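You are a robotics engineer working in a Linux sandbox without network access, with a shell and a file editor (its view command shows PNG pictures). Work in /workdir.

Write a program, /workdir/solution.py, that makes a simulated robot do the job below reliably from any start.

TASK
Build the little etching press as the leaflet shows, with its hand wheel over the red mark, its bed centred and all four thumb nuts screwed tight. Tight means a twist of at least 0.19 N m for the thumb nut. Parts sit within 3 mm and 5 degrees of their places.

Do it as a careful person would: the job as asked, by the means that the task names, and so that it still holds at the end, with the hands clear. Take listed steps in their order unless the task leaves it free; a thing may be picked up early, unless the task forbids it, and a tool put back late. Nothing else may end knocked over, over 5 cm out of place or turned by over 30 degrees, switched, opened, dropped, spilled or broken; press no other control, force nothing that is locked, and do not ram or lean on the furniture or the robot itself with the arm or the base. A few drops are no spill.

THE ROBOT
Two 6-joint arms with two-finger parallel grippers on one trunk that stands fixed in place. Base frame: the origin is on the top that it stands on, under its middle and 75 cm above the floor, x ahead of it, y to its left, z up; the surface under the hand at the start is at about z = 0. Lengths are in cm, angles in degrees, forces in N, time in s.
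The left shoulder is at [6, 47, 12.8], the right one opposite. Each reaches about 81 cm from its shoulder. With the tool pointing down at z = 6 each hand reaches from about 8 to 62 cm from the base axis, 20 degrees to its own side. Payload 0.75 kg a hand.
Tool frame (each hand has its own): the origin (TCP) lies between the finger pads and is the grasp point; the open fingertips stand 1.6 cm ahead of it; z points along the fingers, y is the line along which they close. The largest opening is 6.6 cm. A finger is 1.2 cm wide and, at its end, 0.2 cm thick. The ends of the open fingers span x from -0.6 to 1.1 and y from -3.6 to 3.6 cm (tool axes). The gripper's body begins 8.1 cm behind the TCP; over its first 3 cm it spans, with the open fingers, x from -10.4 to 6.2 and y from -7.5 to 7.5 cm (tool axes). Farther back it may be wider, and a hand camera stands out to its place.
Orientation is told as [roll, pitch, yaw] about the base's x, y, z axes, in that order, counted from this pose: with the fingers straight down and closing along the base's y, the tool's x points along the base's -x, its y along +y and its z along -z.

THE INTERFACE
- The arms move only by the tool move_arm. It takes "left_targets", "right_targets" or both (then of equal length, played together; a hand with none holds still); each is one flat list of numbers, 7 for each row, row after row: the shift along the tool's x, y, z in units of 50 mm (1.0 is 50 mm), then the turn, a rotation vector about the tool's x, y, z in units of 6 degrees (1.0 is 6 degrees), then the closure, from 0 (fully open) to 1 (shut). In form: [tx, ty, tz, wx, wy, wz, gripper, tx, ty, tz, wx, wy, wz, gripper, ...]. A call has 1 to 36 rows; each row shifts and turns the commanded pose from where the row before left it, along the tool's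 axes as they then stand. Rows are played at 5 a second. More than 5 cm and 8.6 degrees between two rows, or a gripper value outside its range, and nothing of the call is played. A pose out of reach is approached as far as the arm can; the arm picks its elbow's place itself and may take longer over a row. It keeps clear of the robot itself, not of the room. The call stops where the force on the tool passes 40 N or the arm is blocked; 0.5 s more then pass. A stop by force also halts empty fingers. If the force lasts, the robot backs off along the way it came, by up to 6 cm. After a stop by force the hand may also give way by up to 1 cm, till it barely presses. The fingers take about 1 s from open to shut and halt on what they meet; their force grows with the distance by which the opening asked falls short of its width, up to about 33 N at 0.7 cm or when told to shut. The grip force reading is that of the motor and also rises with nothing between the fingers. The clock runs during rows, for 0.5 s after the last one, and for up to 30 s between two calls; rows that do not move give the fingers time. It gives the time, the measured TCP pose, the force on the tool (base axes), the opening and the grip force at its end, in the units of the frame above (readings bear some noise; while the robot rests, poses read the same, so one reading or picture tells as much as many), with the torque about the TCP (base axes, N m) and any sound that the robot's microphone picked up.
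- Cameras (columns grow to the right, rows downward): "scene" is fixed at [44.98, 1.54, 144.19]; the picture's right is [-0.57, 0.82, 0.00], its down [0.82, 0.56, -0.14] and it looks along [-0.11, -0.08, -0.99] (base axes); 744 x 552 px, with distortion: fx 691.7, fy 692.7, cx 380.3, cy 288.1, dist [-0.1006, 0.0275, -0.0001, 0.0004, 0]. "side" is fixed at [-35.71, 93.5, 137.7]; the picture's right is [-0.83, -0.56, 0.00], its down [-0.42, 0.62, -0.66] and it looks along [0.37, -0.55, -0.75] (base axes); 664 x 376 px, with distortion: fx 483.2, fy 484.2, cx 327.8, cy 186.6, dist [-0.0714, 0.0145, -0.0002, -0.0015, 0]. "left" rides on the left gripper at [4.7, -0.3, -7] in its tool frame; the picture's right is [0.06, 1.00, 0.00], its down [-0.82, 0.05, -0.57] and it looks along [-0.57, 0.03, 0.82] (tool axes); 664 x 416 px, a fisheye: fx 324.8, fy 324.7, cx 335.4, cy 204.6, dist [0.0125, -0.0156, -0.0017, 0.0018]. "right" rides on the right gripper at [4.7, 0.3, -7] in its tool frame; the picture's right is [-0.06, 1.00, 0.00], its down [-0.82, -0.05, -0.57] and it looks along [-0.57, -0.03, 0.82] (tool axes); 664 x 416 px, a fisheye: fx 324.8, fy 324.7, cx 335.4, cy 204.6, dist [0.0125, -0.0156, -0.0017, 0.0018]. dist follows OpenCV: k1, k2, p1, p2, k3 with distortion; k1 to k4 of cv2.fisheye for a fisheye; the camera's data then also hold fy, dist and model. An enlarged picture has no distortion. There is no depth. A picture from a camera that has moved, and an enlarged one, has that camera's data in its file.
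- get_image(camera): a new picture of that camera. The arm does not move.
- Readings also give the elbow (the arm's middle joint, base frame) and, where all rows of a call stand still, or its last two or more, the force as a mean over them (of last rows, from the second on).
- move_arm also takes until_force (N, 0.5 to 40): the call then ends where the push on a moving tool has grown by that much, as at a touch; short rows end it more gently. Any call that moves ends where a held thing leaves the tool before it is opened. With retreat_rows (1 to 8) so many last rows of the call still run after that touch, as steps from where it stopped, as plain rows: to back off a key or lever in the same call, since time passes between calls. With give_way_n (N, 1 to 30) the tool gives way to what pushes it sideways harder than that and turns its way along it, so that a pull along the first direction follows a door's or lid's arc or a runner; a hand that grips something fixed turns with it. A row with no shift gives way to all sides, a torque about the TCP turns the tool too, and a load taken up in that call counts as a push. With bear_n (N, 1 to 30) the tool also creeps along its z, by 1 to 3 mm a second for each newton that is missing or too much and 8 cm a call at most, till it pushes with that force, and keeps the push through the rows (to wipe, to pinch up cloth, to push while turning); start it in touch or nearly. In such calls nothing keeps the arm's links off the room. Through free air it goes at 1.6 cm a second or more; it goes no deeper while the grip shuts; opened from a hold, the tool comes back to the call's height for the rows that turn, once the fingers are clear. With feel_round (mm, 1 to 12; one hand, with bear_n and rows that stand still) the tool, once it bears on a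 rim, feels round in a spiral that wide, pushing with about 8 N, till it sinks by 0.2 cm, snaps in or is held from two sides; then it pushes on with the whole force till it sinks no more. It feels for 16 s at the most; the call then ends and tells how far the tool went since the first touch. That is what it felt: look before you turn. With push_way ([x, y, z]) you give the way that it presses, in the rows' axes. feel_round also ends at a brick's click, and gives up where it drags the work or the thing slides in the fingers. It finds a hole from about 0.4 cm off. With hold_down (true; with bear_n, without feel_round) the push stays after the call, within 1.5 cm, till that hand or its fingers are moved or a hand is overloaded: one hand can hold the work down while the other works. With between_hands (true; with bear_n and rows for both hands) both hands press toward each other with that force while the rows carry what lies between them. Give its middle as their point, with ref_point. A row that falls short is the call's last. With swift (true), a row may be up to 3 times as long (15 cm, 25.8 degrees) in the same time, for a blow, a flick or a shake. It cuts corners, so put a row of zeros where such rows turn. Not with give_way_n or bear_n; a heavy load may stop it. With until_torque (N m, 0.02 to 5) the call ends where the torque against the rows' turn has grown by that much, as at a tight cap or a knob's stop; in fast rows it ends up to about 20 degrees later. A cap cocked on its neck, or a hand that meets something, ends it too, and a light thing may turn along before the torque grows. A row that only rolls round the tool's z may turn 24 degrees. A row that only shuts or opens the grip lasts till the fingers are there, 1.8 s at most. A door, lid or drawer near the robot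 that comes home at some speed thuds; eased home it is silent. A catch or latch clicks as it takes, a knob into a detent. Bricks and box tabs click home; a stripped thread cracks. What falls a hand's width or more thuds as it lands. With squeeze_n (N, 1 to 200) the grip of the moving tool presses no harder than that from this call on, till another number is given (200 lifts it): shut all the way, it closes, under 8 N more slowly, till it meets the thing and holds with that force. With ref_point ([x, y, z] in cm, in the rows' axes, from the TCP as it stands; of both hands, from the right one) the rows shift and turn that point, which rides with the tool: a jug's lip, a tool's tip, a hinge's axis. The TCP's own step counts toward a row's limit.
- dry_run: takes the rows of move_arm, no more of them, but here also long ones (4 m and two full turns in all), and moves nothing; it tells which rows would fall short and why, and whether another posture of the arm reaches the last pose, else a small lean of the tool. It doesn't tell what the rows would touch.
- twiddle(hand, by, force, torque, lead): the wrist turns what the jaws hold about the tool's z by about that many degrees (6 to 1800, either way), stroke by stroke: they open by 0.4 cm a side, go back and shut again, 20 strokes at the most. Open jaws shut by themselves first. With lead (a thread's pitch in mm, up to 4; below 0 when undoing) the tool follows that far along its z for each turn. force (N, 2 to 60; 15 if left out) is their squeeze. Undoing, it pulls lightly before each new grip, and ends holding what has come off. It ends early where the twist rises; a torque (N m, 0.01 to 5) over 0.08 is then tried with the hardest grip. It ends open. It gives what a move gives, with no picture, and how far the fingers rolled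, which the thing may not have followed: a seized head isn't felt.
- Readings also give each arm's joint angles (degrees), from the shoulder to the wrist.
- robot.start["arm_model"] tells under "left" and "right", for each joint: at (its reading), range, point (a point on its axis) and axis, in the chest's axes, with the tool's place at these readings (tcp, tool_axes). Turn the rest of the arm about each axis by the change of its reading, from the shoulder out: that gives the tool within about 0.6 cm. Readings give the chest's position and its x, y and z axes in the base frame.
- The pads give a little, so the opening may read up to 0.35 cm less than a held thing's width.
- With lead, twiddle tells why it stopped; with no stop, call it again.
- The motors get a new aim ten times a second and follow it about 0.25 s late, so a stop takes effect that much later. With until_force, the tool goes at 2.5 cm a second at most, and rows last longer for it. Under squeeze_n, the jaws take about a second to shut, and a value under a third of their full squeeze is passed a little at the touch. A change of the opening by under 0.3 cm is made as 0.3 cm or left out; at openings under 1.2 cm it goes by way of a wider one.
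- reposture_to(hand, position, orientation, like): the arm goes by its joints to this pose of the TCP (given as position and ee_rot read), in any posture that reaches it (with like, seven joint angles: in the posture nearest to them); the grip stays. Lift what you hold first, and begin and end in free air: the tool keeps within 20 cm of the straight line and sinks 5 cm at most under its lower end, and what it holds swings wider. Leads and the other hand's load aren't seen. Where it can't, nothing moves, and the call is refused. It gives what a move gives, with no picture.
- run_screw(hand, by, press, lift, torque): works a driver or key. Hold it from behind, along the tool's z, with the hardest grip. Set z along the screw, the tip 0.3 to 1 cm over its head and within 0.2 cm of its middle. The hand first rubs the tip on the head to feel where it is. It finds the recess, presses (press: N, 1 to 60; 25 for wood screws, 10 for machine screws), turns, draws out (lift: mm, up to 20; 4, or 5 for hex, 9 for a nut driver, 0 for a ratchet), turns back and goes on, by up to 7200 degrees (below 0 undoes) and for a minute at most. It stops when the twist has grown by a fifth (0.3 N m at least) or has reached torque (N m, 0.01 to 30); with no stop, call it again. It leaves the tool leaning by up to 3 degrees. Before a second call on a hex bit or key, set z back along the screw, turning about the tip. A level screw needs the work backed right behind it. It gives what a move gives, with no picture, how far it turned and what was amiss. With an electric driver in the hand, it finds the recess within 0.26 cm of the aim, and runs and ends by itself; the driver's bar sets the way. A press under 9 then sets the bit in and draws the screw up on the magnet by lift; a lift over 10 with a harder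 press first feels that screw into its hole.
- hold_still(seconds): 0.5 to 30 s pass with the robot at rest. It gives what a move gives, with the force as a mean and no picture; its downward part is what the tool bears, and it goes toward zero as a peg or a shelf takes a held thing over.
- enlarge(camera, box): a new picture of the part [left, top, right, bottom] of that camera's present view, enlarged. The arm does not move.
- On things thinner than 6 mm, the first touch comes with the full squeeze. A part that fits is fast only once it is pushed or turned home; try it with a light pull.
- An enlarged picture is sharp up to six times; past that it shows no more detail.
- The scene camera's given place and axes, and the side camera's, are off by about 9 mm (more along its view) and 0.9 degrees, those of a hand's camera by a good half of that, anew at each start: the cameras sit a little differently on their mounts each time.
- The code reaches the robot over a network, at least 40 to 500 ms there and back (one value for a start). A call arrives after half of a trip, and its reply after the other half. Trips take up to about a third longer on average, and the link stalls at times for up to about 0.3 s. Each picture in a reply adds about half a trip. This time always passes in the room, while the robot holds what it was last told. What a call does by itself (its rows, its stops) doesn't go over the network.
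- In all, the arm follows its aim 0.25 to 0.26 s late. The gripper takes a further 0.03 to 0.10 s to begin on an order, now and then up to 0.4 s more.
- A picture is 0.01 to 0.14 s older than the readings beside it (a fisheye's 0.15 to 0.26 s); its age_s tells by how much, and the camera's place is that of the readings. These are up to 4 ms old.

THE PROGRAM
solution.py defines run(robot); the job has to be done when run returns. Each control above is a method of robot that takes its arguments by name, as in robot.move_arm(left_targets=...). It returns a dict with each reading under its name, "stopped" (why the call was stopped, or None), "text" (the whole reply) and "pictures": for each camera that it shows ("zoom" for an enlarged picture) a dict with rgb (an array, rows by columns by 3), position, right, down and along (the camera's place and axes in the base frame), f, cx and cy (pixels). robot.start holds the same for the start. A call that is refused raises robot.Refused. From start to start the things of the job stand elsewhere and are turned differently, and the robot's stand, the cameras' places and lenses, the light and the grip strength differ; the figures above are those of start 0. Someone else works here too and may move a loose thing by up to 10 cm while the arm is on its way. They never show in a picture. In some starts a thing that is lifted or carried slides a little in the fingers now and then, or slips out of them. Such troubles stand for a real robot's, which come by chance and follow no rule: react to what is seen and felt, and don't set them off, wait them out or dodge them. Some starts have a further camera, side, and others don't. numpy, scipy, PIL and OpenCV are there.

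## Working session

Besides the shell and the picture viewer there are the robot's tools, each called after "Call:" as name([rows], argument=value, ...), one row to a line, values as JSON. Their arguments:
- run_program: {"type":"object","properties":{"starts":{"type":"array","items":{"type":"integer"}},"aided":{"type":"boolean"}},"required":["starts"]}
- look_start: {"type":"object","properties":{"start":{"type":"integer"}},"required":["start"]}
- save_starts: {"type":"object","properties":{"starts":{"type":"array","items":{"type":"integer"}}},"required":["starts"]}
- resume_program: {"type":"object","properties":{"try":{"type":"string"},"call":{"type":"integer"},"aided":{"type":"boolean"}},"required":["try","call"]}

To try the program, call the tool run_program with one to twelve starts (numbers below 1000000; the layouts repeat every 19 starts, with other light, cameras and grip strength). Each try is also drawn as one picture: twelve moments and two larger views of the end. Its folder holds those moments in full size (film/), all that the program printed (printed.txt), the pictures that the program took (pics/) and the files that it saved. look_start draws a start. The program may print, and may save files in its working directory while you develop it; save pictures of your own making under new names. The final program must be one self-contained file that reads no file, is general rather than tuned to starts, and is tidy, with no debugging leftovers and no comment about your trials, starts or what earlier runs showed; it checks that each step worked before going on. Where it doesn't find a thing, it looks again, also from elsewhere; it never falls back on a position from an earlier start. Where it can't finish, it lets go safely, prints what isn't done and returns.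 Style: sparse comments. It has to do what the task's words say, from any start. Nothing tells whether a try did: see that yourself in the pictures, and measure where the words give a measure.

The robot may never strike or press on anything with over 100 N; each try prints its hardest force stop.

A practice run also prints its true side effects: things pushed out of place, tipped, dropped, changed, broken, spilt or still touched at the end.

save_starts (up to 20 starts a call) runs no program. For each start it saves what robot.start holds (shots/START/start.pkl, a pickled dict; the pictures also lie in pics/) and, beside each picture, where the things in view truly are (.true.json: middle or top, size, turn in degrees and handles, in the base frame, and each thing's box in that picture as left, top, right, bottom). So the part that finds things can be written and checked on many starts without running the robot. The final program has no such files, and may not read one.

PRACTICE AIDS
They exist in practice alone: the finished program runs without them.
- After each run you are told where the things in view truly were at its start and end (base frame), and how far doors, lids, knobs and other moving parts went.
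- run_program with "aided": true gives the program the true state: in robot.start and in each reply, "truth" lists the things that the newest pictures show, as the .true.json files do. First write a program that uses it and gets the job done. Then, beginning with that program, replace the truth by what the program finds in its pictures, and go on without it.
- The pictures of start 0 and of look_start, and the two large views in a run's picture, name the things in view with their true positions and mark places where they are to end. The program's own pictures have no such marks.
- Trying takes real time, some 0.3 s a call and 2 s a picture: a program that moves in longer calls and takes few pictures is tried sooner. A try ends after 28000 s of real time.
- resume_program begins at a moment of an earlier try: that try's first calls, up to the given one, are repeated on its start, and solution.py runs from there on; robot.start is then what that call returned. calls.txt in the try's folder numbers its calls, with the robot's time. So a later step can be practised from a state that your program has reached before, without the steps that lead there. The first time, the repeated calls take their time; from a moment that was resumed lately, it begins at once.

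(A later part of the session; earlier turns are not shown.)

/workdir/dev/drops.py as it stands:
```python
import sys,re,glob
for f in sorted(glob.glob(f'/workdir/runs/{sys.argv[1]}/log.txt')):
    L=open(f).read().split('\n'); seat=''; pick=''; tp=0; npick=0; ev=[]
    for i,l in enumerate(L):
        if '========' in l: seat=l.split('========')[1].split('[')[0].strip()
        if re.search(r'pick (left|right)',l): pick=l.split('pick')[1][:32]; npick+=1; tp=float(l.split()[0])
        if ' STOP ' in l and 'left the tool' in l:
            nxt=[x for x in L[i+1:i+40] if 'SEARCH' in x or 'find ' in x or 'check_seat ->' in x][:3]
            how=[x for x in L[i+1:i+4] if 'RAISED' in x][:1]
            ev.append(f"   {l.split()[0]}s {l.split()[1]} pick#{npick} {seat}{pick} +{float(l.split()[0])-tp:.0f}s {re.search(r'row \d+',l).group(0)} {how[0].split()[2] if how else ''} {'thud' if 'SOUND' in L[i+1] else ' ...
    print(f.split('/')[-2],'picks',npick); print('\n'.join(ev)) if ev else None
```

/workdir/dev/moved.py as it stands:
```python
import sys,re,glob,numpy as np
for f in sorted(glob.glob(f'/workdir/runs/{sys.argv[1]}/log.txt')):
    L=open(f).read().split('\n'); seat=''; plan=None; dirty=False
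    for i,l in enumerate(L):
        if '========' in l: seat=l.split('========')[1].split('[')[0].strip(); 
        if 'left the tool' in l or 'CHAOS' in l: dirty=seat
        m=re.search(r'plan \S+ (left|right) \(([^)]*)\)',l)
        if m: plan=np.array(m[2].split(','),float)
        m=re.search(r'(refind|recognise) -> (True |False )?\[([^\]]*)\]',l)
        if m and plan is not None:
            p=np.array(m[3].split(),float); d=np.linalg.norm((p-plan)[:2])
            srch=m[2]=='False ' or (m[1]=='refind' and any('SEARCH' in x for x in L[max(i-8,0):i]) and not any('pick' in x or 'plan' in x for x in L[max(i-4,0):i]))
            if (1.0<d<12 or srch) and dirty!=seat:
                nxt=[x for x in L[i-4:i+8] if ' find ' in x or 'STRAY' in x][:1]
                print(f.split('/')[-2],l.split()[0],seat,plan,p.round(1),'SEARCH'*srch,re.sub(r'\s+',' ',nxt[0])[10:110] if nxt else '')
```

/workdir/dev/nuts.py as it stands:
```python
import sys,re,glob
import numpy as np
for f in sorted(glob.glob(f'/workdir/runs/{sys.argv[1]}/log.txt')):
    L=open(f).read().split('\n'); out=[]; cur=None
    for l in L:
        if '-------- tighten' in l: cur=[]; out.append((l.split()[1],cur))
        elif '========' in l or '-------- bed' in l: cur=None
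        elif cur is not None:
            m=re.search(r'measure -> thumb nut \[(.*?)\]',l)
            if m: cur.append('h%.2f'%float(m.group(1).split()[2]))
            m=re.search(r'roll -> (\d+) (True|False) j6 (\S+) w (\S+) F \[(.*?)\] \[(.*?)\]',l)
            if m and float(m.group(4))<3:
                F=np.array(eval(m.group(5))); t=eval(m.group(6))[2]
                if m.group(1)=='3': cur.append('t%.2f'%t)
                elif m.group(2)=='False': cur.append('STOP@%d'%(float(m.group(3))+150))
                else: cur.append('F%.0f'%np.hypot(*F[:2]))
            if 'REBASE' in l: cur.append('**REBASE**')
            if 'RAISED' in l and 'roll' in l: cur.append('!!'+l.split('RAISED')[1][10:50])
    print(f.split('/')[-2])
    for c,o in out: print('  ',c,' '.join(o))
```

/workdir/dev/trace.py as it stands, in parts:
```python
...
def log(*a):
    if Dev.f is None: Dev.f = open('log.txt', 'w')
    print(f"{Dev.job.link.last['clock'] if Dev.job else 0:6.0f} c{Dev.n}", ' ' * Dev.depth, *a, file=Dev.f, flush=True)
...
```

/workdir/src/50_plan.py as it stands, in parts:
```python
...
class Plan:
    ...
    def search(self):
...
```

Call:
run_program(starts=[98,99,102,103,105,106,109,112,113,111], aided=true)

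```text
start 98: the program ran to its end; ended at 2148 s after 1302 calls; force stops 0; side effects: none; picture: runs/025_start98/film.png
truly, at the start (base frame, cm): bearing block middle [30.7, 24.5, 2.3], turned 32.0 degrees; bearing block middle [20.3, 21.1, 2.1], turned 43.0 degrees; bearing block middle [48.2, 15.0, 2.3], turned -27.0 degrees; bearing block middle [47.1, 28.8, 2.3], turned -23.0 degrees; lower press roller middle [37.8, 17.0, 2.6], turned -180.0 degrees; thin bed roller middle [35.8, 32.0, 2.0], turned -180.0 degrees; thin bed roller middle [41.8, 32.0, 2.0], turned -180.0 degrees; spacer sleeve middle [46.5, 1.2, 1.5], turned 90.0 degrees; spacer sleeve middle [47.8, -31.3, 1.5], turned -174.0 degrees; spacer sleeve middle [7.0, -32.0, 0.7], turned -85.0 degrees; spacer sleeve middle [20.7, -32.9, 0.7], turned -91.0 degrees; press bed middle [36.6, -15.2, 1.4], turned -94.0 degrees; top press roller middle [39.9, -31.6, 3.9], turned -180.0 degrees; bridge bar middle [27.6, 33.3, 1.3], turned 77.0 degrees; bridge bar middle [28.0, 41.9, 1.0], turned 157.0 degrees; thumb nut middle [33.8, -23.2, 1.7], turned -120.0 degrees
truly, at the end (base frame, cm): bearing block middle [32.7, 3.5, 3.5], turned -90.0 degrees; bearing block middle [32.8, 3.5, 7.9], turned 90.0 degrees; bearing block middle [32.7, -6.6, 3.5], turned 90.0 degrees; bearing block middle [32.8, -6.6, 7.9], turned -90.0 degrees; lower press roller middle [32.7, -1.6, 4.3], turned 180.0 degrees; thin bed roller middle [25.3, -1.6, 5.0], turned 0.0 degrees; thin bed roller middle [40.3, -1.6, 5.0], turned 0.0 degrees; spacer sleeve middle [29.8, 3.4, 5.7], turned 155.0 degrees; spacer sleeve middle [29.8, -6.5, 5.7], turned 149.0 degrees; spacer sleeve middle [35.8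, -6.6, 5.7], turned 155.0 degrees; spacer sleeve middle [35.8, 3.4, 5.7], turned 75.0 degrees; press bed middle [32.7, -1.6, 6.4], turned 90.0 degrees; top press roller middle [32.9, -3.2, 8.7], turned -180.0 degrees; bridge bar middle [32.7, -6.6, 9.9], turned 89.0 degrees; bridge bar middle [32.7, 3.5, 9.9], turned -91.0 degrees; thumb nut middle [29.8, -6.5, 11.2], turned 10.0 degrees

start 99: the program ran to its end; ended at 1833 s after 1246 calls; force stops 0; side effects: none; picture: runs/025_start99/film.png
truly, at the start (base frame, cm): bearing block middle [26.2, 5.2, 2.3], turned 118.0 degrees; bearing block middle [49.4, 20.5, 2.3], turned -56.0 degrees; bearing block middle [43.8, 7.3, 2.3], turned -30.0 degrees; bearing block middle [18.0, 12.5, 1.5], turned 169.0 degrees; lower press roller middle [37.9, 12.0, 2.6], turned 180.0 degrees; thin bed roller middle [35.8, 27.0, 2.0], turned -180.0 degrees; thin bed roller middle [41.8, 27.0, 2.0], turned -180.0 degrees; spacer sleeve middle [18.9, -2.4, 0.7], turned -168.0 degrees; spacer sleeve middle [49.0, -25.2, 1.5], turned 157.0 degrees; spacer sleeve middle [18.3, -48.5, 0.7], turned 55.0 degrees; spacer sleeve middle [26.2, -54.5, 0.7], turned -40.0 degrees; press bed middle [20.8, -22.1, 1.3], turned 98.0 degrees; top press roller middle [39.9, -36.6, 3.9], turned -180.0 degrees; bridge bar middle [27.2, 24.9, 1.3], turned -115.0 degrees; bridge bar middle [29.4, 31.9, 1.3], turned 83.0 degrees; thumb nut middle [19.7, -7.2, 0.9], turned 180.0 degrees
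truly, at the end (base frame, cm): bearing block middle [32.8, -11.5, 7.9], turned -90.0 degrees; bearing block middle [32.9, -1.5, 3.5], turned -90.0 degrees; bearing block middle [32.9, -1.5, 7.9], turned 89.0 degrees; bearing block middle [32.9, -11.5, 3.5], turned 89.0 degrees; lower press roller middle [32.9, -6.5, 4.3], turned -180.0 degrees; thin bed roller middle [40.4, -6.5, 5.0], turned -180.0 degrees; thin bed roller middle [25.3, -6.5, 5.0], turned 180.0 degrees; spacer sleeve middle [29.8, -11.5, 5.7], turned 157.0 degrees; spacer sleeve middle [29.8, -1.5, 5.7], turned -170.0 degrees; spacer sleeve middle [35.9, -1.5, 5.7], turned -116.0 degrees; spacer sleeve middle [35.9, -11.5, 5.7], turned 46.0 degrees; press bed middle [32.7, -6.5, 6.4], turned 90.0 degrees; top press roller middle [32.8, -8.2, 8.7], turned 180.0 degrees; bridge bar middle [32.9, -11.6, 9.9], turned 90.0 degrees; bridge bar middle [32.9, -1.5, 9.9], turned -91.0 degrees; thumb nut middle [35.8, -11.5, 11.2], turned -84.0 degrees

start 102: the program ran to its end; ended at 1847 s after 1199 calls; force stops 0; side effects: none; picture: runs/025_start102/film.png
truly, at the start (base frame, cm): bearing block middle [18.2, 25.7, 1.5], turned -18.0 degrees; bearing block middle [18.1, 4.8, 1.5], turned 165.0 degrees; bearing block middle [40.6, 42.3, 1.5], turned -83.0 degrees; bearing block middle [50.7, 27.8, 2.1], turned 41.0 degrees; lower press roller middle [37.9, 17.0, 2.6], turned 180.0 degrees; thin bed roller middle [35.8, 32.0, 2.0], turned 180.0 degrees; thin bed roller middle [41.8, 32.0, 2.0], turned 180.0 degrees; spacer sleeve middle [46.7, -18.1, 1.5], turned -37.0 degrees; spacer sleeve middle [48.3, -38.0, 1.5], turned -165.0 degrees; spacer sleeve middle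 [18.7, -39.7, 0.7], turned 57.0 degrees; spacer sleeve middle [17.2, -33.5, 0.7], turned 94.0 degrees; press bed middle [33.3, -16.3, 1.4], turned -90.0 degrees; top press roller middle [39.9, -31.6, 3.9], turned -180.0 degrees; bridge bar middle [27.3, 31.5, 1.3], turned -90.0 degrees; bridge bar middle [27.3, 36.5, 1.3], turned -90.0 degrees; thumb nut middle [30.3, -23.7, 1.7], turned -90.0 degrees
truly, at the end (base frame, cm): bearing block middle [32.8, 3.5, 3.5], turned 90.0 degrees; bearing block middle [32.7, -6.6, 3.5], turned -90.0 degrees; bearing block middle [32.8, -6.6, 7.9], turned -90.0 degrees; bearing block middle [32.8, 3.5, 7.9], turned 89.0 degrees; lower press roller middle [32.7, -1.7, 4.3], turned 180.0 degrees; thin bed roller middle [40.4, -1.6, 5.0], turned 180.0 degrees; thin bed roller middle [25.3, -1.5, 5.0], turned 179.0 degrees; spacer sleeve middle [29.9, -6.5, 5.7], turned -17.0 degrees; spacer sleeve middle [29.9, 3.4, 5.7], turned 65.0 degrees; spacer sleeve middle [35.8, 3.4, 5.7], turned -141.0 degrees; spacer sleeve middle [35.9, -6.6, 5.7], turned -101.0 degrees; press bed middle [32.9, -1.5, 6.4], turned 90.0 degrees; top press roller middle [32.8, -3.2, 8.7], turned 180.0 degrees; bridge bar middle [32.8, -6.6, 9.9], turned -90.0 degrees; bridge bar middle [32.8, 3.4, 9.9], turned -90.0 degrees; thumb nut middle [29.8, -6.6, 11.2], turned 71.0 degrees

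start 103: the program ran to its end; ended at 2022 s after 1306 calls; force stops 0; side effects: none; picture: runs/025_start103/film.png
truly, at the start (base frame, cm): bearing block middle [27.3, 6.5, 2.3], turned -90.0 degrees; bearing block middle [27.3, 11.5, 2.3], turned -90.0 degrees; bearing block middle [25.6, 15.5, 2.3], turned -88.0 degrees; bearing block middle [45.6, 16.3, 2.3], turned 174.0 degrees; lower press roller middle [37.9, 12.0, 2.6], turned -180.0 degrees; thin bed roller middle [35.8, 27.0, 2.0], turned -180.0 degrees; thin bed roller middle [41.8, 27.0, 2.0], turned -180.0 degrees; spacer sleeve middle [18.6, -8.5, 0.7], turned -165.0 degrees; spacer sleeve middle [18.6, -15.9, 0.7], turned 171.0 degrees; spacer sleeve middle [24.3, -46.3, 1.5], turned -138.0 degrees; spacer sleeve middle [18.2, -50.0, 0.7], turned -130.0 degrees; press bed middle [40.8, -19.9, 1.4], turned -97.0 degrees; top press roller middle [39.9, -36.6, 3.9], turned -180.0 degrees; bridge bar middle [35.0, 37.2, 0.5], turned 90.0 degrees; bridge bar middle [27.0, 27.0, 1.3], turned -105.0 degrees; thumb nut middle [47.3, -10.0, 1.7], turned 160.0 degrees
truly, at the end (base frame, cm): bearing block middle [32.7, -11.5, 3.5], turned 90.0 degrees; bearing block middle [32.8, -11.6, 7.9], turned -90.0 degrees; bearing block middle [32.9, -1.5, 7.9], turned 90.0 degrees; bearing block middle [32.8, -1.5, 3.5], turned -90.0 degrees; lower press roller middle [32.8, -6.5, 4.3], turned 179.0 degrees; thin bed roller middle [40.3, -6.5, 5.0], turned 0.0 degrees; thin bed roller middle [25.3, -6.5, 5.0], turned 180.0 degrees; spacer sleeve middle [29.8, -11.5, 5.7], turned 131.0 degrees; spacer sleeve middle [29.8, -1.6, 5.7], turned 54.0 degrees; spacer sleeve middle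 [35.8, -1.6, 5.7], turned 144.0 degrees; press bed middle [32.6, -6.6, 6.4], turned 90.0 degrees; top press roller middle [32.8, -8.2, 8.7], turned 180.0 degrees; bridge bar middle [32.9, -11.6, 9.9], turned -90.0 degrees; bridge bar middle [32.9, -1.5, 9.9], turned 90.0 degrees; thumb nut middle [35.8, -11.5, 11.2], turned 172.0 degrees; thumb nut middle [29.8, -1.5, 11.2], turned -35.0 degrees

start 105: the program ran to its end; ended at 1795 s after 1164 calls; force stops 0; side effects: none; picture: runs/025_start105/film.png
truly, at the start (base frame, cm): bearing block middle [18.1, 22.1, 1.5], turned 32.0 degrees; bearing block middle [45.0, 17.6, 2.3], turned -31.0 degrees; bearing block middle [46.6, -2.3, 2.3], turned 12.0 degrees; bearing block middle [29.3, 15.7, 2.3], turned 112.0 degrees; lower press roller middle [37.9, 17.0, 2.6], turned 180.0 degrees; thin bed roller middle [35.8, 32.0, 2.0], turned 180.0 degrees; thin bed roller middle [41.8, 32.0, 2.0], turned 180.0 degrees; spacer sleeve middle [18.2, -5.8, 0.7], turned 109.0 degrees; spacer sleeve middle [43.3, -16.8, 1.5], turned -58.0 degrees; spacer sleeve middle [11.4, -32.7, 0.7], turned -92.0 degrees; spacer sleeve middle [7.3, -33.9, 0.7], turned 118.0 degrees; press bed middle [29.6, -17.1, 1.4], turned -93.0 degrees; top press roller middle [39.9, -31.6, 3.9], turned -180.0 degrees; bridge bar middle [27.3, 31.5, 1.3], turned -90.0 degrees; bridge bar middle [31.7, 49.1, 0.5], turned 69.0 degrees; thumb nut middle [43.9, -45.4, 0.9], turned 99.0 degrees
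truly, at the end (base frame, cm): bearing block middle [32.8, 3.6, 3.5], turned -90.0 degrees; bearing block middle [32.8, -6.5, 7.9], turned 90.0 degrees; bearing block middle [32.7, -6.5, 3.5], turned -90.0 degrees; bearing block middle [32.8, 3.5, 7.9], turned -91.0 degrees; lower press roller middle [32.7, -1.4, 4.3], turned 180.0 degrees; thin bed roller middle [25.3, -1.5, 5.0], turned 0.0 degrees; thin bed roller middle [40.3, -1.6, 5.0], turned 0.0 degrees; spacer sleeve middle [29.8, 3.5, 5.7], turned -121.0 degrees; spacer sleeve middle [29.8, -6.5, 5.7], turned 29.0 degrees; spacer sleeve middle [35.9, -6.5, 5.7], turned -2.0 degrees; spacer sleeve middle [35.8, 3.5, 5.7], turned -72.0 degrees; press bed middle [32.7, -1.6, 6.4], turned 90.0 degrees; top press roller middle [32.8, -3.1, 8.7], turned -180.0 degrees; bridge bar middle [32.8, -6.5, 9.9], turned 90.0 degrees; bridge bar middle [32.8, 3.5, 9.9], turned -91.0 degrees; thumb nut middle [29.8, -6.5, 11.2], turned -80.0 degrees

start 106: the program ran to its end; ended at 2019 s after 1334 calls; force stops 0; side effects: none; picture: runs/025_start106/film.png
truly, at the start (base frame, cm): bearing block middle [49.5, 5.8, 2.3], turned 6.0 degrees; bearing block middle [47.7, 16.1, 2.3], turned -118.0 degrees; bearing block middle [24.1, 16.4, 2.3], turned 54.0 degrees; bearing block middle [47.5, 32.4, 2.3], turned 39.0 degrees; lower press roller middle [37.9, 12.0, 2.6], turned -180.0 degrees; thin bed roller middle [35.8, 27.0, 2.0], turned -180.0 degrees; thin bed roller middle [41.8, 27.0, 2.0], turned -180.0 degrees; spacer sleeve middle [28.6, 3.5, 1.5], turned 68.0 degrees; spacer sleeve middle [47.8, -21.1, 1.5], turned 176.0 degrees; spacer sleeve middle [23.3, -49.2, 0.7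], turned 148.0 degrees; spacer sleeve middle [18.3, -46.6, 0.7], turned -49.0 degrees; press bed middle [22.5, -28.8, 1.4], turned -10.0 degrees; top press roller middle [39.9, -36.6, 3.9], turned -180.0 degrees; bridge bar middle [27.3, 26.5, 1.3], turned -90.0 degrees; bridge bar middle [28.5, 36.7, 0.5], turned 98.0 degrees; thumb nut middle [49.6, -30.8, 1.7], turned 66.0 degrees
truly, at the end (base frame, cm): bearing block middle [32.8, -11.6, 7.9], turned -90.0 degrees; bearing block middle [32.9, -1.5, 7.9], turned -91.0 degrees; bearing block middle [32.7, -11.6, 3.5], turned 90.0 degrees; bearing block middle [32.7, -1.5, 3.5], turned 90.0 degrees; lower press roller middle [32.7, -6.5, 4.3], turned 180.0 degrees; thin bed roller middle [40.2, -6.6, 5.0], turned -180.0 degrees; thin bed roller middle [25.3, -6.6, 5.0], turned 0.0 degrees; spacer sleeve middle [35.8, -11.5, 5.7], turned -147.0 degrees; spacer sleeve middle [29.7, -11.6, 5.7], turned 86.0 degrees; spacer sleeve middle [29.7, -1.5, 5.7], turned 57.0 degrees; spacer sleeve middle [35.7, -1.5, 5.7], turned -158.0 degrees; press bed middle [32.8, -6.6, 6.4], turned -90.0 degrees; top press roller middle [32.9, -8.2, 8.7], turned 180.0 degrees; bridge bar middle [32.7, -1.5, 9.9], turned 89.0 degrees; bridge bar middle [32.7, -11.6, 9.9], turned -90.0 degrees; thumb nut middle [29.8, -11.5, 11.2], turned -123.0 degrees

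start 109: the program ran to its end; ended at 1835 s after 1257 calls; force stops 0; side effects: none; picture: runs/025_start109/film.png
truly, at the start (base frame, cm): bearing block middle [47.4, 8.1, 2.3], turned -9.0 degrees; bearing block middle [27.3, 11.5, 2.3], turned -90.0 degrees; bearing block middle [27.3, 16.5, 2.3], turned -90.0 degrees; bearing block middle [18.6, 16.5, 1.5], turned 4.0 degrees; lower press roller middle [37.9, 12.0, 2.6], turned 180.0 degrees; thin bed roller middle [35.8, 27.0, 2.0], turned 180.0 degrees; thin bed roller middle [41.8, 27.0, 2.0], turned 180.0 degrees; spacer sleeve middle [18.2, -18.5, 0.7], turned -14.0 degrees; spacer sleeve middle [20.2, -30.5, 0.7], turned 47.0 degrees; spacer sleeve middle [25.4, -47.0, 1.5], turned -126.0 degrees; spacer sleeve middle [18.9, -43.6, 0.7], turned 103.0 degrees; press bed middle [36.4, -22.0, 1.4], turned -103.0 degrees; top press roller middle [39.9, -36.6, 3.9], turned -180.0 degrees; bridge bar middle [27.3, 26.5, 1.3], turned -90.0 degrees; bridge bar middle [29.3, 36.7, 1.0], turned 144.0 degrees; thumb nut middle [45.9, -39.1, 1.7], turned -160.0 degrees
truly, at the end (base frame, cm): bearing block middle [32.8, -1.5, 7.9], turned 90.0 degrees; bearing block middle [32.8, -11.6, 7.9], turned 89.0 degrees; bearing block middle [32.8, -1.5, 3.5], turned 90.0 degrees; bearing block middle [32.9, -11.5, 3.5], turned 90.0 degrees; lower press roller middle [32.8, -6.6, 4.3], turned -179.0 degrees; thin bed roller middle [25.3, -6.6, 5.0], turned 0.0 degrees; thin bed roller middle [40.3, -6.5, 5.0], turned 180.0 degrees; spacer sleeve middle [29.8, -1.6, 5.7], turned -165.0 degrees; spacer sleeve middle [35.9, -11.5, 5.7], turned -88.0 degrees; spacer sleeve middle [29.9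, -11.5, 5.7], turned 42.0 degrees; spacer sleeve middle [35.8, -1.6, 5.7], turned -5.0 degrees; press bed middle [32.8, -6.5, 6.4], turned -90.0 degrees; top press roller middle [32.8, -8.1, 8.7], turned 179.0 degrees; bridge bar middle [32.8, -11.6, 9.9], turned -90.0 degrees; bridge bar middle [32.8, -1.5, 9.9], turned 90.0 degrees; thumb nut middle [29.8, -1.5, 11.2], turned 12.0 degrees

start 112: the program ran to its end; ended at 2414 s after 1331 calls; force stops 0; side effects: none; picture: runs/025_start112/film.png
truly, at the start (base frame, cm): bearing block middle [51.4, 21.6, 2.1], turned 49.0 degrees; bearing block middle [44.7, 37.1, 0.9], turned -82.0 degrees; bearing block middle [29.7, 10.8, 2.3], turned -76.0 degrees; bearing block middle [27.3, 21.5, 2.3], turned -90.0 degrees; lower press roller middle [37.8, 12.0, 2.6], turned -180.0 degrees; thin bed roller middle [35.8, 27.0, 2.0], turned -180.0 degrees; thin bed roller middle [41.8, 27.0, 2.0], turned -180.0 degrees; spacer sleeve middle [23.4, -32.2, 1.5], turned 138.0 degrees; spacer sleeve middle [51.2, -29.5, 0.7], turned 92.0 degrees; spacer sleeve middle [19.2, -43.9, 0.7], turned 65.0 degrees; spacer sleeve middle [20.1, -38.4, 0.7], turned -94.0 degrees; press bed middle [34.3, -19.2, 1.4], turned 95.0 degrees; top press roller middle [39.9, -36.6, 3.9], turned -180.0 degrees; bridge bar middle [27.3, 26.5, 1.3], turned -90.0 degrees; bridge bar middle [27.0, 35.8, 1.1], turned 146.0 degrees; thumb nut middle [18.1, -15.7, 0.9], turned 106.0 degrees
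truly, at the end (base frame, cm): bearing block middle [32.7, -1.5, 3.5], turned 90.0 degrees; bearing block middle [32.8, -1.5, 7.9], turned -91.0 degrees; bearing block middle [32.7, -11.5, 3.5], turned 90.0 degrees; bearing block middle [32.9, -11.6, 7.9], turned 90.0 degrees; lower press roller middle [32.7, -6.5, 4.3], turned -180.0 degrees; thin bed roller middle [40.3, -6.6, 5.0], turned 0.0 degrees; thin bed roller middle [25.3, -6.6, 5.0], turned 0.0 degrees; spacer sleeve middle [29.8, -11.5, 5.7], turned 110.0 degrees; spacer sleeve middle [35.8, -1.5, 5.7], turned -82.0 degrees; spacer sleeve middle [29.8, -1.5, 5.7], turned -128.0 degrees; spacer sleeve middle [35.8, -11.5, 5.7], turned -67.0 degrees; press bed middle [32.7, -6.5, 6.4], turned -90.0 degrees; top press roller middle [32.8, -8.1, 8.7], turned 180.0 degrees; bridge bar middle [32.8, -11.5, 9.9], turned 89.0 degrees; bridge bar middle [32.7, -1.5, 9.9], turned 89.0 degrees; thumb nut middle [35.8, -11.5, 11.2], turned -145.0 degrees

start 113: the program ran to its end; ended at 1756 s after 1177 calls; force stops 0; side effects: none; picture: runs/025_start113/film.png
truly, at the start (base frame, cm): bearing block middle [50.9, 28.4, 2.1], turned -128.0 degrees; bearing block middle [27.3, 11.5, 2.3], turned -90.0 degrees; bearing block middle [44.1, 17.7, 2.3], turned 180.0 degrees; bearing block middle [26.1, 17.8, 2.3], turned -131.0 degrees; lower press roller middle [37.8, 12.0, 2.6], turned -180.0 degrees; thin bed roller middle [35.8, 27.0, 2.0], turned -180.0 degrees; thin bed roller middle [41.8, 27.0, 2.0], turned -180.0 degrees; spacer sleeve middle [49.2, -15.9, 1.5], turned -52.0 degrees; spacer sleeve middle [18.4, -22.7, 0.7], turned 97.0 degrees; spacer sleeve middle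 [16.4, -38.8, 0.7], turned 141.0 degrees; spacer sleeve middle [19.7, -48.9, 0.7], turned 2.0 degrees; press bed middle [33.3, -21.3, 1.4], turned -90.0 degrees; top press roller middle [39.9, -36.6, 3.9], turned -180.0 degrees; bridge bar middle [27.3, 26.5, 1.3], turned -90.0 degrees; bridge bar middle [34.8, 37.9, 0.9], turned -25.0 degrees; thumb nut middle [47.3, -28.7, 1.7], turned 30.0 degrees
truly, at the end (base frame, cm): bearing block middle [32.8, -1.4, 3.5], turned -90.0 degrees; bearing block middle [32.8, -11.5, 7.9], turned 90.0 degrees; bearing block middle [32.7, -1.5, 7.9], turned 90.0 degrees; bearing block middle [32.8, -11.4, 3.5], turned 90.0 degrees; lower press roller middle [32.8, -6.4, 4.3], turned 180.0 degrees; thin bed roller middle [25.3, -6.5, 5.0], turned 0.0 degrees; thin bed roller middle [40.3, -6.4, 5.0], turned 0.0 degrees; spacer sleeve middle [29.8, -1.5, 5.7], turned 15.0 degrees; spacer sleeve middle [29.8, -11.5, 5.7], turned 25.0 degrees; spacer sleeve middle [35.8, -1.5, 5.7], turned -28.0 degrees; spacer sleeve middle [35.8, -11.5, 5.7], turned -10.0 degrees; press bed middle [32.8, -6.4, 6.4], turned -90.0 degrees; top press roller middle [32.8, -8.0, 8.7], turned -180.0 degrees; bridge bar middle [32.9, -11.5, 9.9], turned 89.0 degrees; bridge bar middle [32.8, -1.5, 9.9], turned -91.0 degrees; thumb nut middle [35.8, -1.5, 11.2], turned -20.0 degrees

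start 111: the program ran to its end; ended at 2488 s after 1382 calls; force stops 0; side effects: none; picture: runs/025_start111/film.png
truly, at the start (base frame, cm): bearing block middle [33.0, 12.1, 2.3], turned -9.0 degrees; bearing block middle [45.6, 20.2, 2.3], turned -172.0 degrees; bearing block middle [25.2, 14.7, 2.3], turned -51.0 degrees; bearing block middle [27.3, 21.5, 2.3], turned -90.0 degrees; lower press roller middle [37.8, 12.0, 2.6], turned -180.0 degrees; thin bed roller middle [35.8, 27.0, 2.0], turned -180.0 degrees; thin bed roller middle [41.8, 27.0, 2.0], turned -180.0 degrees; spacer sleeve middle [45.9, -10.1, 1.5], turned -48.0 degrees; spacer sleeve middle [18.2, -19.5, 0.7], turned -59.0 degrees; spacer sleeve middle [17.9, -40.0, 0.7], turned 146.0 degrees; spacer sleeve middle [20.9, -51.6, 0.7], turned -104.0 degrees; press bed middle [33.3, -21.3, 1.4], turned -90.0 degrees; top press roller middle [39.9, -36.6, 3.9], turned -180.0 degrees; bridge bar middle [27.3, 26.5, 1.3], turned -90.0 degrees; bridge bar middle [35.2, 44.3, 0.5], turned 4.0 degrees; thumb nut middle [32.9, -29.5, 1.7], turned -30.0 degrees
truly, at the end (base frame, cm): bearing block middle [32.8, -11.5, 7.9], turned -90.0 degrees; bearing block middle [32.8, -11.5, 3.5], turned -90.0 degrees; bearing block middle [32.8, -1.5, 7.9], turned -90.0 degrees; bearing block middle [32.7, -1.4, 3.5], turned -90.0 degrees; lower press roller middle [32.7, -6.5, 4.3], turned 0.0 degrees; thin bed roller middle [40.3, -6.5, 5.0], turned 0.0 degrees; thin bed roller middle [25.3, -6.5, 5.0], turned 0.0 degrees; spacer sleeve middle [29.8, -1.5, 5.7], turned 61.0 degrees; spacer sleeve middle [29.8, -11.5, 5.7], turned -11.0 degrees; spacer sleeve middle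 [35.8, -1.5, 5.7], turned 24.0 degrees; spacer sleeve middle [35.8, -11.5, 5.7], turned 108.0 degrees; press bed middle [32.8, -6.5, 6.4], turned 90.0 degrees; top press roller middle [32.9, -8.1, 8.7], turned -180.0 degrees; bridge bar middle [32.9, -11.5, 9.9], turned 89.0 degrees; bridge bar middle [32.8, -1.5, 9.9], turned 89.0 degrees; thumb nut middle [35.8, -11.5, 11.2], turned 84.0 degrees
```

```bash
cd /workdir; rm -rf src_v7; cp -r src src_v7; cat dev/stats.py | head -30; python3 dev/stats.py '025*'; python3 dev/nuts.py '025*' | tail -45; python3 dev/drops.py '025*'; python3 dev/moved.py '025*'
```

```text
import sys, re, glob, collections
S = collections.defaultdict(list)
for f in [f for p in sys.argv[1:] for f in sorted(glob.glob(f'/workdir/runs/{p}/log.txt'))]:
    L = open(f).read().split('\n'); pend = []
    for l in L:
        m = re.search(r'  fit (.*?) (\d\.\d\d) n(\d+)', l)
        if m: pend.append(m.groups())
        m = re.search(r'(\w+) ->', l)
        if m and m.group(1) in ('refind', 'inspect', 'check_seat', 'base_seen', 'gauge'):
            for k, s, n in pend: S[m.group(1), k].append(s[1:])
            pend = []
for k in sorted(S): print(*k, len(S[k]), ' '.join(sorted(S[k])[:22]))
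base_seen base 836 .49 .54 .55 .57 .57 .57 .57 .57 .57 .58 .58 .58 .58 .58 .58 .58 .59 .59 .59 .59 .59 .59
base_seen bearing block 1 .71
base_seen bed 4 .81 .81 .85 .87
base_seen notch 1 .68
base_seen thumb nut 371 .55 .56 .56 .57 .57 .58 .58 .58 .58 .58 .59 .59 .59 .59 .60 .60 .60 .60 .60 .61 .61 .61
check_seat bearing block 42 .23 .40 .55 .56 .59 .61 .62 .63 .63 .63 .64 .64 .64 .65 .65 .65 .65 .65 .66 .66 .66 .66
check_seat bed 10 .82 .86 .86 .87 .89 .89 .91 .91 .92 .93
check_seat bridge bar 23 .68 .68 .74 .75 .78 .80 .81 .81 .82 .82 .83 .84 .84 .84 .84 .84 .85 .85 .87 .87 .87 .87
check_seat lower roller 10 .57 .58 .59 .59 .59 .60 .62 .63 .66 .67
check_seat sleeve 40 .62 .63 .64 .64 .66 .66 .66 .67 .67 .67 .67 .68 .69 .70 .70 .70 .71 .71 .71 .72 .72 .72
check_seat thin roller 20 .53 .60 .62 .64 .64 .65 .65 .65 .65 .66 .67 .67 .67 .69 .69 .70 .70 .71 .73 .75
check_seat thumb nut 40 .52 .57 .57 .57 .59 .60 .61 .62 .62 .62 .62 .62 .63 .63 .63 .63 .63 .64 .64 .64 .64 .64
check_seat top roller 10 .57 .63 .65 .69 .70 .70 .71 .72 .74 .74
inspect bearing block 121 .50 .50 .51 .58 .58 .58 .58 .58 .59 .59 .59 .60 .61 .61 .62 .62 .62 .62 .62 .63 .63 .63
inspect bed 40 .77 .78 .78 .79 .80 .81 .81 .82 .84 .85 .85 .86 .86 .86 .86 .86 .86 .86 .87 .87 .88 .88
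inspect bridge bar 68 .59 .61 .61 .62 .62 .64 .65 .65 .65 .67 .69 .70 .70 .71 .71 .71 .71 .71 .73 .73 .73 .74
inspect lower roller 25 .51 .56 .56 .57 .57 .58 .62 .63 .64 .65 .67 .67 .68 .69 .71 .71 .72 .74 .74 .75 .76 .76
inspect lower roller+ 10 .49 .51 .55 .57 .58 .62 .62 .62 .63 .65
inspect notch 50 .22 .42 .45 .53 .54 .61 .63 .63 .64 .65 .65 .66 .66 .66 .66 .67 .67 .68 .68 .68 .68 .68
inspect sleeve 96 .50 .50 .51 .54 .55 .56 .56 .57 .58 .58 .58 .59 .59 .59 .59 .59 .60 .60 .60 .61 .61 .61
inspect thin roller 35 .51 .56 .56 .57 .57 .57 .57 .58 .59 .59 .60 .60 .61 .62 .62 .63 .64 .64 .65 .65 .66 .66
inspect thin roller+ 20 .58 .58 .58 .60 .60 .60 .61 .61 .61 .63 .64 .64 .64 .65 .66 .66 .66 .66 .68 .68
inspect thumb nut 139 .00 .44 .48 .51 .52 .52 .53 .57 .57 .57 .58 .58 .58 .58 .58 .59 .59 .59 .59 .60 .60 .60
inspect top roller 10 .65 .67 .67 .68 .70 .72 .72 .73 .74 .74
inspect top roller+ 10 .59 .61 .61 .64 .64 .65 .66 .66 .67 .68
025_start103
   c722 h0.71 F1 h0.63 F2 h0.52 F2 h0.43 F1 h0.34 F2 h0.23 F1 h0.14 F1 h0.08 F2 h0.02 STOP@128 t0.16 t0.20 t0.24 t0.24 t0.29 t0.33 t0.34 t0.38 h-0.02
   c875 h0.73 F1 h0.63 F1 h0.53 F1 h0.45 F1 h0.35 F2 h0.26 F4 h0.13 F1 h0.09 F6 h0.02 STOP@115 t0.19 t0.21 t0.19 t0.26 t0.30 t0.36 t0.37 t0.44 h-0.02
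   c1000 h0.71 F2 h0.64 F1 h0.55 F1 h0.46 F0 h0.35 F0 h0.27 F0 h0.16 F2 h0.11 F2 h0.02 STOP@156 t0.04 t0.12 t0.04 t0.13 t0.19 t0.20 t0.26 t0.30 t0.34 t0.36 t0.42 h-0.04
   c1184 h0.74 F0 h0.63 F3 h0.56 F3 h0.44 F2 h0.34 F1 h0.26 F1 h0.14 F6 h0.10 F2 h0.01 STOP@117 t0.17 t0.24 t0.29 t0.34 t0.41 h-0.01
025_start105
   c605 h0.72 F0 h0.64 F0 h0.54 F1 h0.43 F1 h0.37 F1 h0.23 F1 h0.14 F0 h0.09 F0 h0.01 STOP@111 t0.20 t0.19 t0.24 t0.26 t0.27 t0.35 t0.35 t0.33 t0.32 t0.34 t0.28 t0.30 t0.11 t0.33 t0.40 h-0.03
   c744 h0.76 F2 h0.66 F1 h0.57 F1 h0.49 F0 h0.35 F1 h0.27 F0 h0.19 F1 h0.12 F1 h0.06 STOP@109 t0.16 t0.20 t0.24 t0.23 t0.31 t0.28 t0.32 t0.35 t0.34 t0.29 t0.42 h0.00
   c884 h0.75 F0 h0.63 F0 h0.56 F1 h0.48 F1 h0.33 F3 h0.28 F1 h0.16 F4 h0.11 F4 h0.05 STOP@108 t0.20 t0.25 t0.29 t0.34 t0.41 h-0.02
   c1031 h0.74 F1 h0.64 F2 h0.54 F1 h0.47 F4 h0.35 F2 h0.26 F1 h0.15 F3 h0.07 F1 h0.03 STOP@150 t0.20 t0.21 t0.22 t0.26 t0.32 t0.35 t0.35 t0.31 t0.33 t0.33 t0.29 t0.28 t0.32 t0.19 t0.28 t0.19 h-0.03 STOP@-9 t0.31 t0.39 h-0.04
025_start106
   c807 h0.72 F1 h0.63 F1 h0.55 F1 h0.44 F2 h0.33 F1 h0.23 F3 h0.14 F2 h0.09 F1 h0.01 STOP@113 t0.16 t0.23 t0.26 t0.29 t0.30 t0.35 t0.39 h-0.03
   c932 h0.73 F3 h0.64 F1 h0.53 F1 h0.43 F1 h0.35 F2 h0.24 F0 h0.12 F2 h0.09 F3 h0.03 STOP@150 t0.17 t0.18 t0.23 t0.25 t0.29 t0.30 t0.34 t0.41 h-0.02
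   c1061 h0.74 F0 h0.64 F1 h0.54 F1 h0.44 F1 h0.35 F0 h0.24 F1 h0.16 F1 h0.08 F1 h0.04 STOP@127 t0.18 t0.23 t0.26 t0.28 t0.37 t0.41 h-0.02
   c1211 h0.75 F3 h0.66 F2 h0.53 F1 h0.44 F3 h0.36 F1 h0.24 F3 h0.14 F2 h0.06 F2 h-0.01 STOP@92 t0.18 t0.19 t0.32 t0.39 h-0.00
025_start109
   c721 h0.73 F3 h0.63 F1 h0.54 F1 h0.43 F2 h0.33 F1 h0.24 F1 h0.15 F2 h0.10 F3 h0.03 STOP@124 t0.14 t0.26 t0.20 t0.27 t0.32 t0.33 t0.32 t0.41 h-0.01
   c852 h0.77 F0 h0.66 F2 h0.55 F1 h0.48 F1 h0.36 F3 h0.24 F1 h0.17 F1 h0.12 F1 h0.04 STOP@116 t0.19 t0.19 t0.27 t0.27 t0.30 t0.36 t0.38 h-0.01
   c987 h0.74 F1 h0.64 F2 h0.55 F1 h0.46 F1 h0.35 F1 h0.27 F1 h0.16 F1 h0.10 F1 h0.03 STOP@154 t0.17 t0.22 t0.26 t0.28 t0.34 t0.39 h-0.00
   c1144 h0.78 F3 h0.66 F2 h0.53 F3 h0.46 F2 h0.37 F1 h0.26 F5 h0.16 F1 h0.10 F2 h0.04 STOP@143 t0.16 t0.22 t0.22 t0.26 t0.33 t0.36 t0.38 h0.00
025_start111
   c822 h0.77 F0 h0.63 F1 h0.54 F1 h0.43 F0 h0.37 F2 h0.22 F1 h0.13 F2 h0.08 F2 h-0.00 STOP@80 t0.22 t0.22 t0.29 t0.29 t0.35 t0.36 t0.47 h-0.04
   c953 h0.75 F2 h0.65 F1 h0.51 F0 h0.42 F2 h0.36 F2 h0.24 F1 h0.12 F2 h0.08 F7 h0.03 STOP@102 t0.20 t0.24 t0.25 t0.30 t0.33 t0.32 t0.39 h-0.03
   c1112 h0.73 F3 h0.63 F1 h0.55 F0 h0.47 F2 h0.34 F2 h0.28 F1 h0.19 F0 h0.12 F0 h0.06 STOP@124 t0.19 t0.20 t0.29 t0.33 t0.39 h0.01
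   c1258 h0.75 F4 h0.62 F4 h0.55 F1 h0.44 F5 h0.35 F3 h0.28 F3 h0.14 F4 h0.11 F6 h0.02 STOP@113 t0.22 t0.28 t0.29 t0.34 t0.42 h-0.01
025_start112
   c803 h0.70 F1 h0.63 F2 h0.53 F2 h0.43 F2 h0.33 F2 h0.24 F0 h0.13 F1 h0.05 F1 h0.02 STOP@128 t0.17 t0.19 t0.28 t0.28 t0.32 t0.37 t0.40 h-0.03
   c934 h0.73 F2 h0.65 F2 h0.54 F1 h0.43 F3 h0.34 F0 h0.23 F2 h0.12 F4 h0.07 F3 h0.02 STOP@127 t0.21 t0.22 t0.20 t0.22 t0.28 t0.34 t0.41 h-0.04
   c1072 h0.72 F2 h0.64 F1 h0.54 F0 h0.45 F0 h0.34 F1 h0.25 F1 h0.16 F1 h0.10 F2 h0.01 STOP@126 t0.16 t0.20 t0.26 t0.27 t0.31 t0.36 t0.37 t0.45 h-0.01
   c1216 h0.75 F1 h0.65 F0 h0.54 F3 h0.45 F2 h0.34 F5 h0.27 F2 h0.15 F3 h0.11 F0 h0.03 STOP@164 t0.15 t0.23 t0.19 t0.29 t0.32 t0.31 t0.42 h-0.03
025_start113
   c655 h0.72 F0 h0.63 F1 h0.53 F0 h0.42 F2 h0.33 F2 h0.23 F0 h0.13 F2 h0.08 F1 h0.01 STOP@123 t0.17 t0.18 t0.19 t0.22 t0.30 t0.29 t0.33 t0.39 h-0.01
   c790 h0.74 F1 h0.64 F1 h0.54 F2 h0.44 F1 h0.34 F1 h0.23 F3 h0.14 F3 h0.07 F2 h0.00 STOP@86 t0.18 t0.20 t0.26 t0.22 t0.31 t0.29 t0.40 h0.00
   c921 h0.72 F3 h0.63 F2 h0.56 F3 h0.43 F1 h0.35 F1 h0.26 F1 h0.13 F3 h0.07 F1 h0.02 STOP@91 t0.22 t0.27 t0.30 t0.35 t0.39 h-0.02
   c1056 h0.76 F4 h0.66 F2 h0.53 F0 h0.46 F1 h0.33 F2 h0.25 F2 h0.13 F2 h0.08 F5 h0.02 STOP@104 t0.20 t0.22 t0.24 t0.32 t0.38 h-0.04
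025_start98
   c719 h0.70 F1 h0.64 F1 h0.53 F0 h0.43 F0 h0.34 F1 h0.24 F1 h0.15 F2 h0.08 F1 h0.02 STOP@114 t0.17 t0.21 t0.19 t0.26 t0.34 t0.38 h-0.02
   c899 h0.72 F1 h0.67 F1 h0.52 F1 h0.42 F1 h0.37 F1 h0.26 F0 h0.15 F2 h0.07 F0 h-0.01 STOP@100 t0.19 t0.23 t0.32 t0.33 t0.37 t0.42 h-0.05
   c1034 h0.73 F2 h0.63 F0 h0.55 F2 h0.46 F0 h0.34 F3 h0.26 F1 h0.17 F4 h0.10 F0 h0.03 STOP@88 t0.22 t0.23 t0.31 t0.36 t0.44 h-0.01
   c1178 h0.72 F0 h0.66 F2 h0.55 F1 h0.46 F1 h0.35 F5 h0.27 F3 h0.17 F1 h0.08 F4 h0.02 STOP@138 t0.22 t0.20 t0.27 t0.27 t0.38 h-0.00
025_start99
   c716 h0.75 F1 h0.64 F2 h0.53 F2 h0.43 F1 h0.35 F1 h0.22 F0 h0.15 F5 h0.11 F3 h0.06 STOP@109 t0.25 t0.27 t0.27 t0.32 t0.29 t0.42 h-0.00
   c849 h0.74 F1 h0.65 F2 h0.54 F2 h0.43 F2 h0.35 F2 h0.24 F2 h0.15 F3 h0.09 F1 h0.04 STOP@146 t0.19 t0.21 t0.24 t0.22 t0.28 t0.31 t0.35 t0.37 t0.44 h-0.02
   c990 h0.73 F1 h0.64 F1 h0.55 F1 h0.46 F2 h0.34 F1 h0.26 F4 h0.17 F1 h0.09 F2 h0.03 STOP@156 t0.19 t0.24 t0.26 t0.30 t0.32 t0.35 t0.36 t0.38 h-0.02
   c1122 h0.74 F2 h0.64 F2 h0.55 F2 h0.43 F2 h0.37 F1 h0.23 F1 h0.16 F2 h0.09 F1 h0.02 STOP@110 t0.26 t0.31 t0.36 t0.40 h-0.02
025_start102 picks 23
   924s c561 pick#15 bridge bar left (26.5,32.0,1.2) l2 e122 r0 +30s row 1 glide  -> search SEARCH  [13.97 -0.12 0. ] ; find  next 0.39 | 0.67 [13.88 -0.08 0.49] yaw-0 tilt0.0 | 0.
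025_start103 picks 28
   1336s c840 pick#23 thumb nut right (33.2,-50.0,0.8) l0 e119  +9s row 6 glide  -> search SEARCH  [ 33.63 -49.99 0. ] ; find  next 0.00 | 0.59 [ 33.43 -50. 0.84] yaw1 tilt0.0
   1740s c1121 pick#26 thumb nut right (19.0,-34.5,0.9) l9 e127  +15s row 16 go thud -> search SEARCH  [14.11 0.14 0. ] ; find  next 0.00 | 0.65 [16.52 0.07 1.24] yaw-15 tilt90.0
025_start105 picks 22
025_start106 picks 29
   792s c491 pick#14 bearing block left (48.8,15.0,2.3) l0 e52 r0. +17s row 4 go  -> search SEARCH  [47.86 14.18 0. ] ; find  next 0.37 | 0.67 [50.01 16.75 1.7 ] yaw-28 tilt90.0
   835s c516 pick#15 bearing block left (50.4,4.6,2.3) l18 e47 r0. +20s row 17 go thud -> search SEARCH  [13.77 0.26 0. ] ; find  next 0.29 | 0.57 [14.23 0.15 1.38] yaw29 tilt3.1
   990s c607 pick#18 bearing block left (15.6,-1.3,0.9) l44 e108 r +17s row 5 go  -> search SEARCH  [13.84 3.68 0. ] ; find  next 0.48 | 0.48 [26.46 7.06 1.7 ] yaw-166 tilt90.0
025_start109 picks 27
025_start111 picks 29
   359s c167 pick#3 bearing block left (25.0,14.6,2.3) l9 e95 r0. +17s row 10 go  -> search SEARCH  [32.51 -1.56 0. ] ; find  next 0.74 | 0.35 [29.37 6.85 1.7 ] yaw-13 tilt90.0
   1447s c741 pick#22 bridge bar left (35.1,44.2,0.4) l9 e112 r0 +11s row 6 glide  -> search SEARCH  [35.37 42.98 0. ] ; find  next 0.22 | 0.69 [35.29 43.49 0.46] yaw94 tilt0.0
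   1985s c1069 pick#26 thumb nut right (32.5,-29.5,1.7) l0 e108  +13s row 1 go  -> search SEARCH  [ 32.87 -29.29 0. ] ; find  next 0.00 | 0.57 [ 32.35 -28.87 1.63] yaw-3 tilt0.0
025_start112 picks 28
025_start113 picks 24
025_start98 picks 26
025_start99 picks 24
025_start99 1439 thumb nut [18.2 -6.5  0.8] [18.2 -6.5  0.8] SEARCH  note thumb nut STRAY [ 16.2 -15. 0.9] t0
```

```bash
cd /workdir && for f in runs/02[0135]_start*/log.txt; do echo -n "$(echo $f | cut -d/ -f2): "; grep -E "measure -> bed|-------- bed" $f | sed -E 's/.*measure -> bed \[ *([-0-9.]+) +([-0-9.]+) +([-0-9.]+) *\].*/(\1,\2)/; s/.*-------- bed/|/' | tr '\n' ' '; echo; done
```

```text
020_start10: | (0.23,0.02) (-0.07,-0.01) | (-0.08,-0.01) 
020_start11: 
020_start12: | (0.13,0.04) | (0.12,0.03) 
020_start21: | (0.26,-0.08) (0.02,0.03) | (0.08,0.06) 
020_start22: | (0.18,-0.02) | (0.17,-0.04) 
020_start32: | (0.24,0.) (-0.08,0.02) | (-0.09,0.02) 
020_start36: | (0.17,0.02) | (0.17,0.02) 
020_start44: | (0.1,0.07) | (0.1,0.06) 
020_start7: | (0.09,-0.06) | (0.09,-0.06) 
020_start8: | (0.2,-0.04) (0.03,-0.03) | (-0.01,-0.04) 
021_start11: | (-0.1,-0.08) | (-0.12,-0.08) 
021_start39: 
021_start41: | (0.15,0.01) (-0.01,0.02) | (-0.01,0.01) 
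021_start42: | (0.18,-0.01) (-0.01,-0.03) | (-0.01,-0.04) 
021_start43: | (-0.01,-0.01) | (-0.01,-0.01) 
021_start52: | (0.22,0.03) (-0.03,0.07) | (-0.02,0.07) 
021_start53: | (0.24,-0.08) (-0.01,-0.04) | (-0.03,-0.05) 
021_start54: | (0.07,0.) 
021_start55: | (-0.23,0.06) (0.02,0.02) | (0.04,0.02) 
021_start56: | (-0.,0.01) | (-0.02,0.01) 
023_start39: | (0.22,-0.07) (-0.03,-0.07) | (-0.06,-0.07) 
023_start54: 
023_start63: | (0.07,-0.05) | (0.05,-0.06) 
023_start76: | (-0.01,0.04) | (-0.01,0.04) 
023_start78: | (0.18,-0.03) (0.04,0.05) | (0.04,0.05) 
023_start81: | (-0.17,-0.04) (-0.03,0.01) | (0.01,0.01) 
023_start85: | (0.16,0.07) (0.11,0.05) | (0.1,0.05) 
023_start88: | (0.16,-0.06) (-0.04,-0.06) | (0.01,-0.06) 
023_start89: | (0.03,-0.01) | (0.02,-0.02) 
023_start91: | (-0.04,0.03) | (-0.04,0.03) 
025_start102: | (0.08,0.03) | (0.07,0.03) 
025_start103: | (-0.12,-0.06) | (-0.16,-0.06) 
025_start105: | (0.19,-0.04) (-0.09,-0.09) | (-0.1,-0.09) 
025_start106: | (-0.02,-0.03) | (-0.02,-0.04) 
025_start109: | (-0.07,0.04) | (-0.03,0.03) 
025_start111: | (0.25,-0.02) (-0.02,-0.03) | (-0.03,-0.03) 
025_start112: | (0.12,-0.04) (-0.06,-0.05) | (-0.06,-0.05) 
025_start113: | (-0.01,0.06) | (-0.01,0.06) 
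025_start98: | (0.13,-0.04) (-0.05,-0.05) | (-0.09,-0.05) 
025_start99: | (-0.1,-0.04) | (-0.1,-0.04) 
```

```bash
cd /workdir && grep -h "check_seat ->" runs/02[35]_start*/log.txt | head -0; python3 - <<'E'
import glob,re,collections,numpy as np
S=collections.defaultdict(list)
for f in sorted(glob.glob('/workdir/runs/02[0135]_start*/log.txt')):
    kind=None
    for l in open(f):
        if '========' in l: kind=l.split('========')[1].split('[')[0].strip()
        m=re.search(r'check_seat -> SEATED \[(.*?)\]',l)
        if m: S[kind].append([float(x) for x in m[1].split()])
for k,v in S.items():
    v=np.array(v); print(k,len(v),'max',np.abs(v).max(0),'sd',v.std(0).round(2))
E
ls runs/025_start103 | grep -v '^v[0-9]\|^ck\|^chart'; cat runs/025_start103/printed.txt | head
```

```text
bearing block 154 max [0. 0. 0.] sd [0. 0. 0.]
lower roller 39 max [0. 0. 0.] sd [0. 0. 0.]
thin roller 77 max [0. 0. 0.] sd [0. 0. 0.]
sleeve 151 max [0. 0. 0.] sd [0. 0. 0.]
bed 37 max [0. 0. 0.] sd [0. 0. 0.]
top roller 37 max [0. 0. 0.] sd [0. 0. 0.]
bridge bar 73 max [0. 0. 0.] sd [0. 0. 0.]
thumb nut 144 max [0. 0. 0.] sd [0. 0. 0.]
calls.txt
film
film.png
log.txt
pics
printed.txt
solution.py
```

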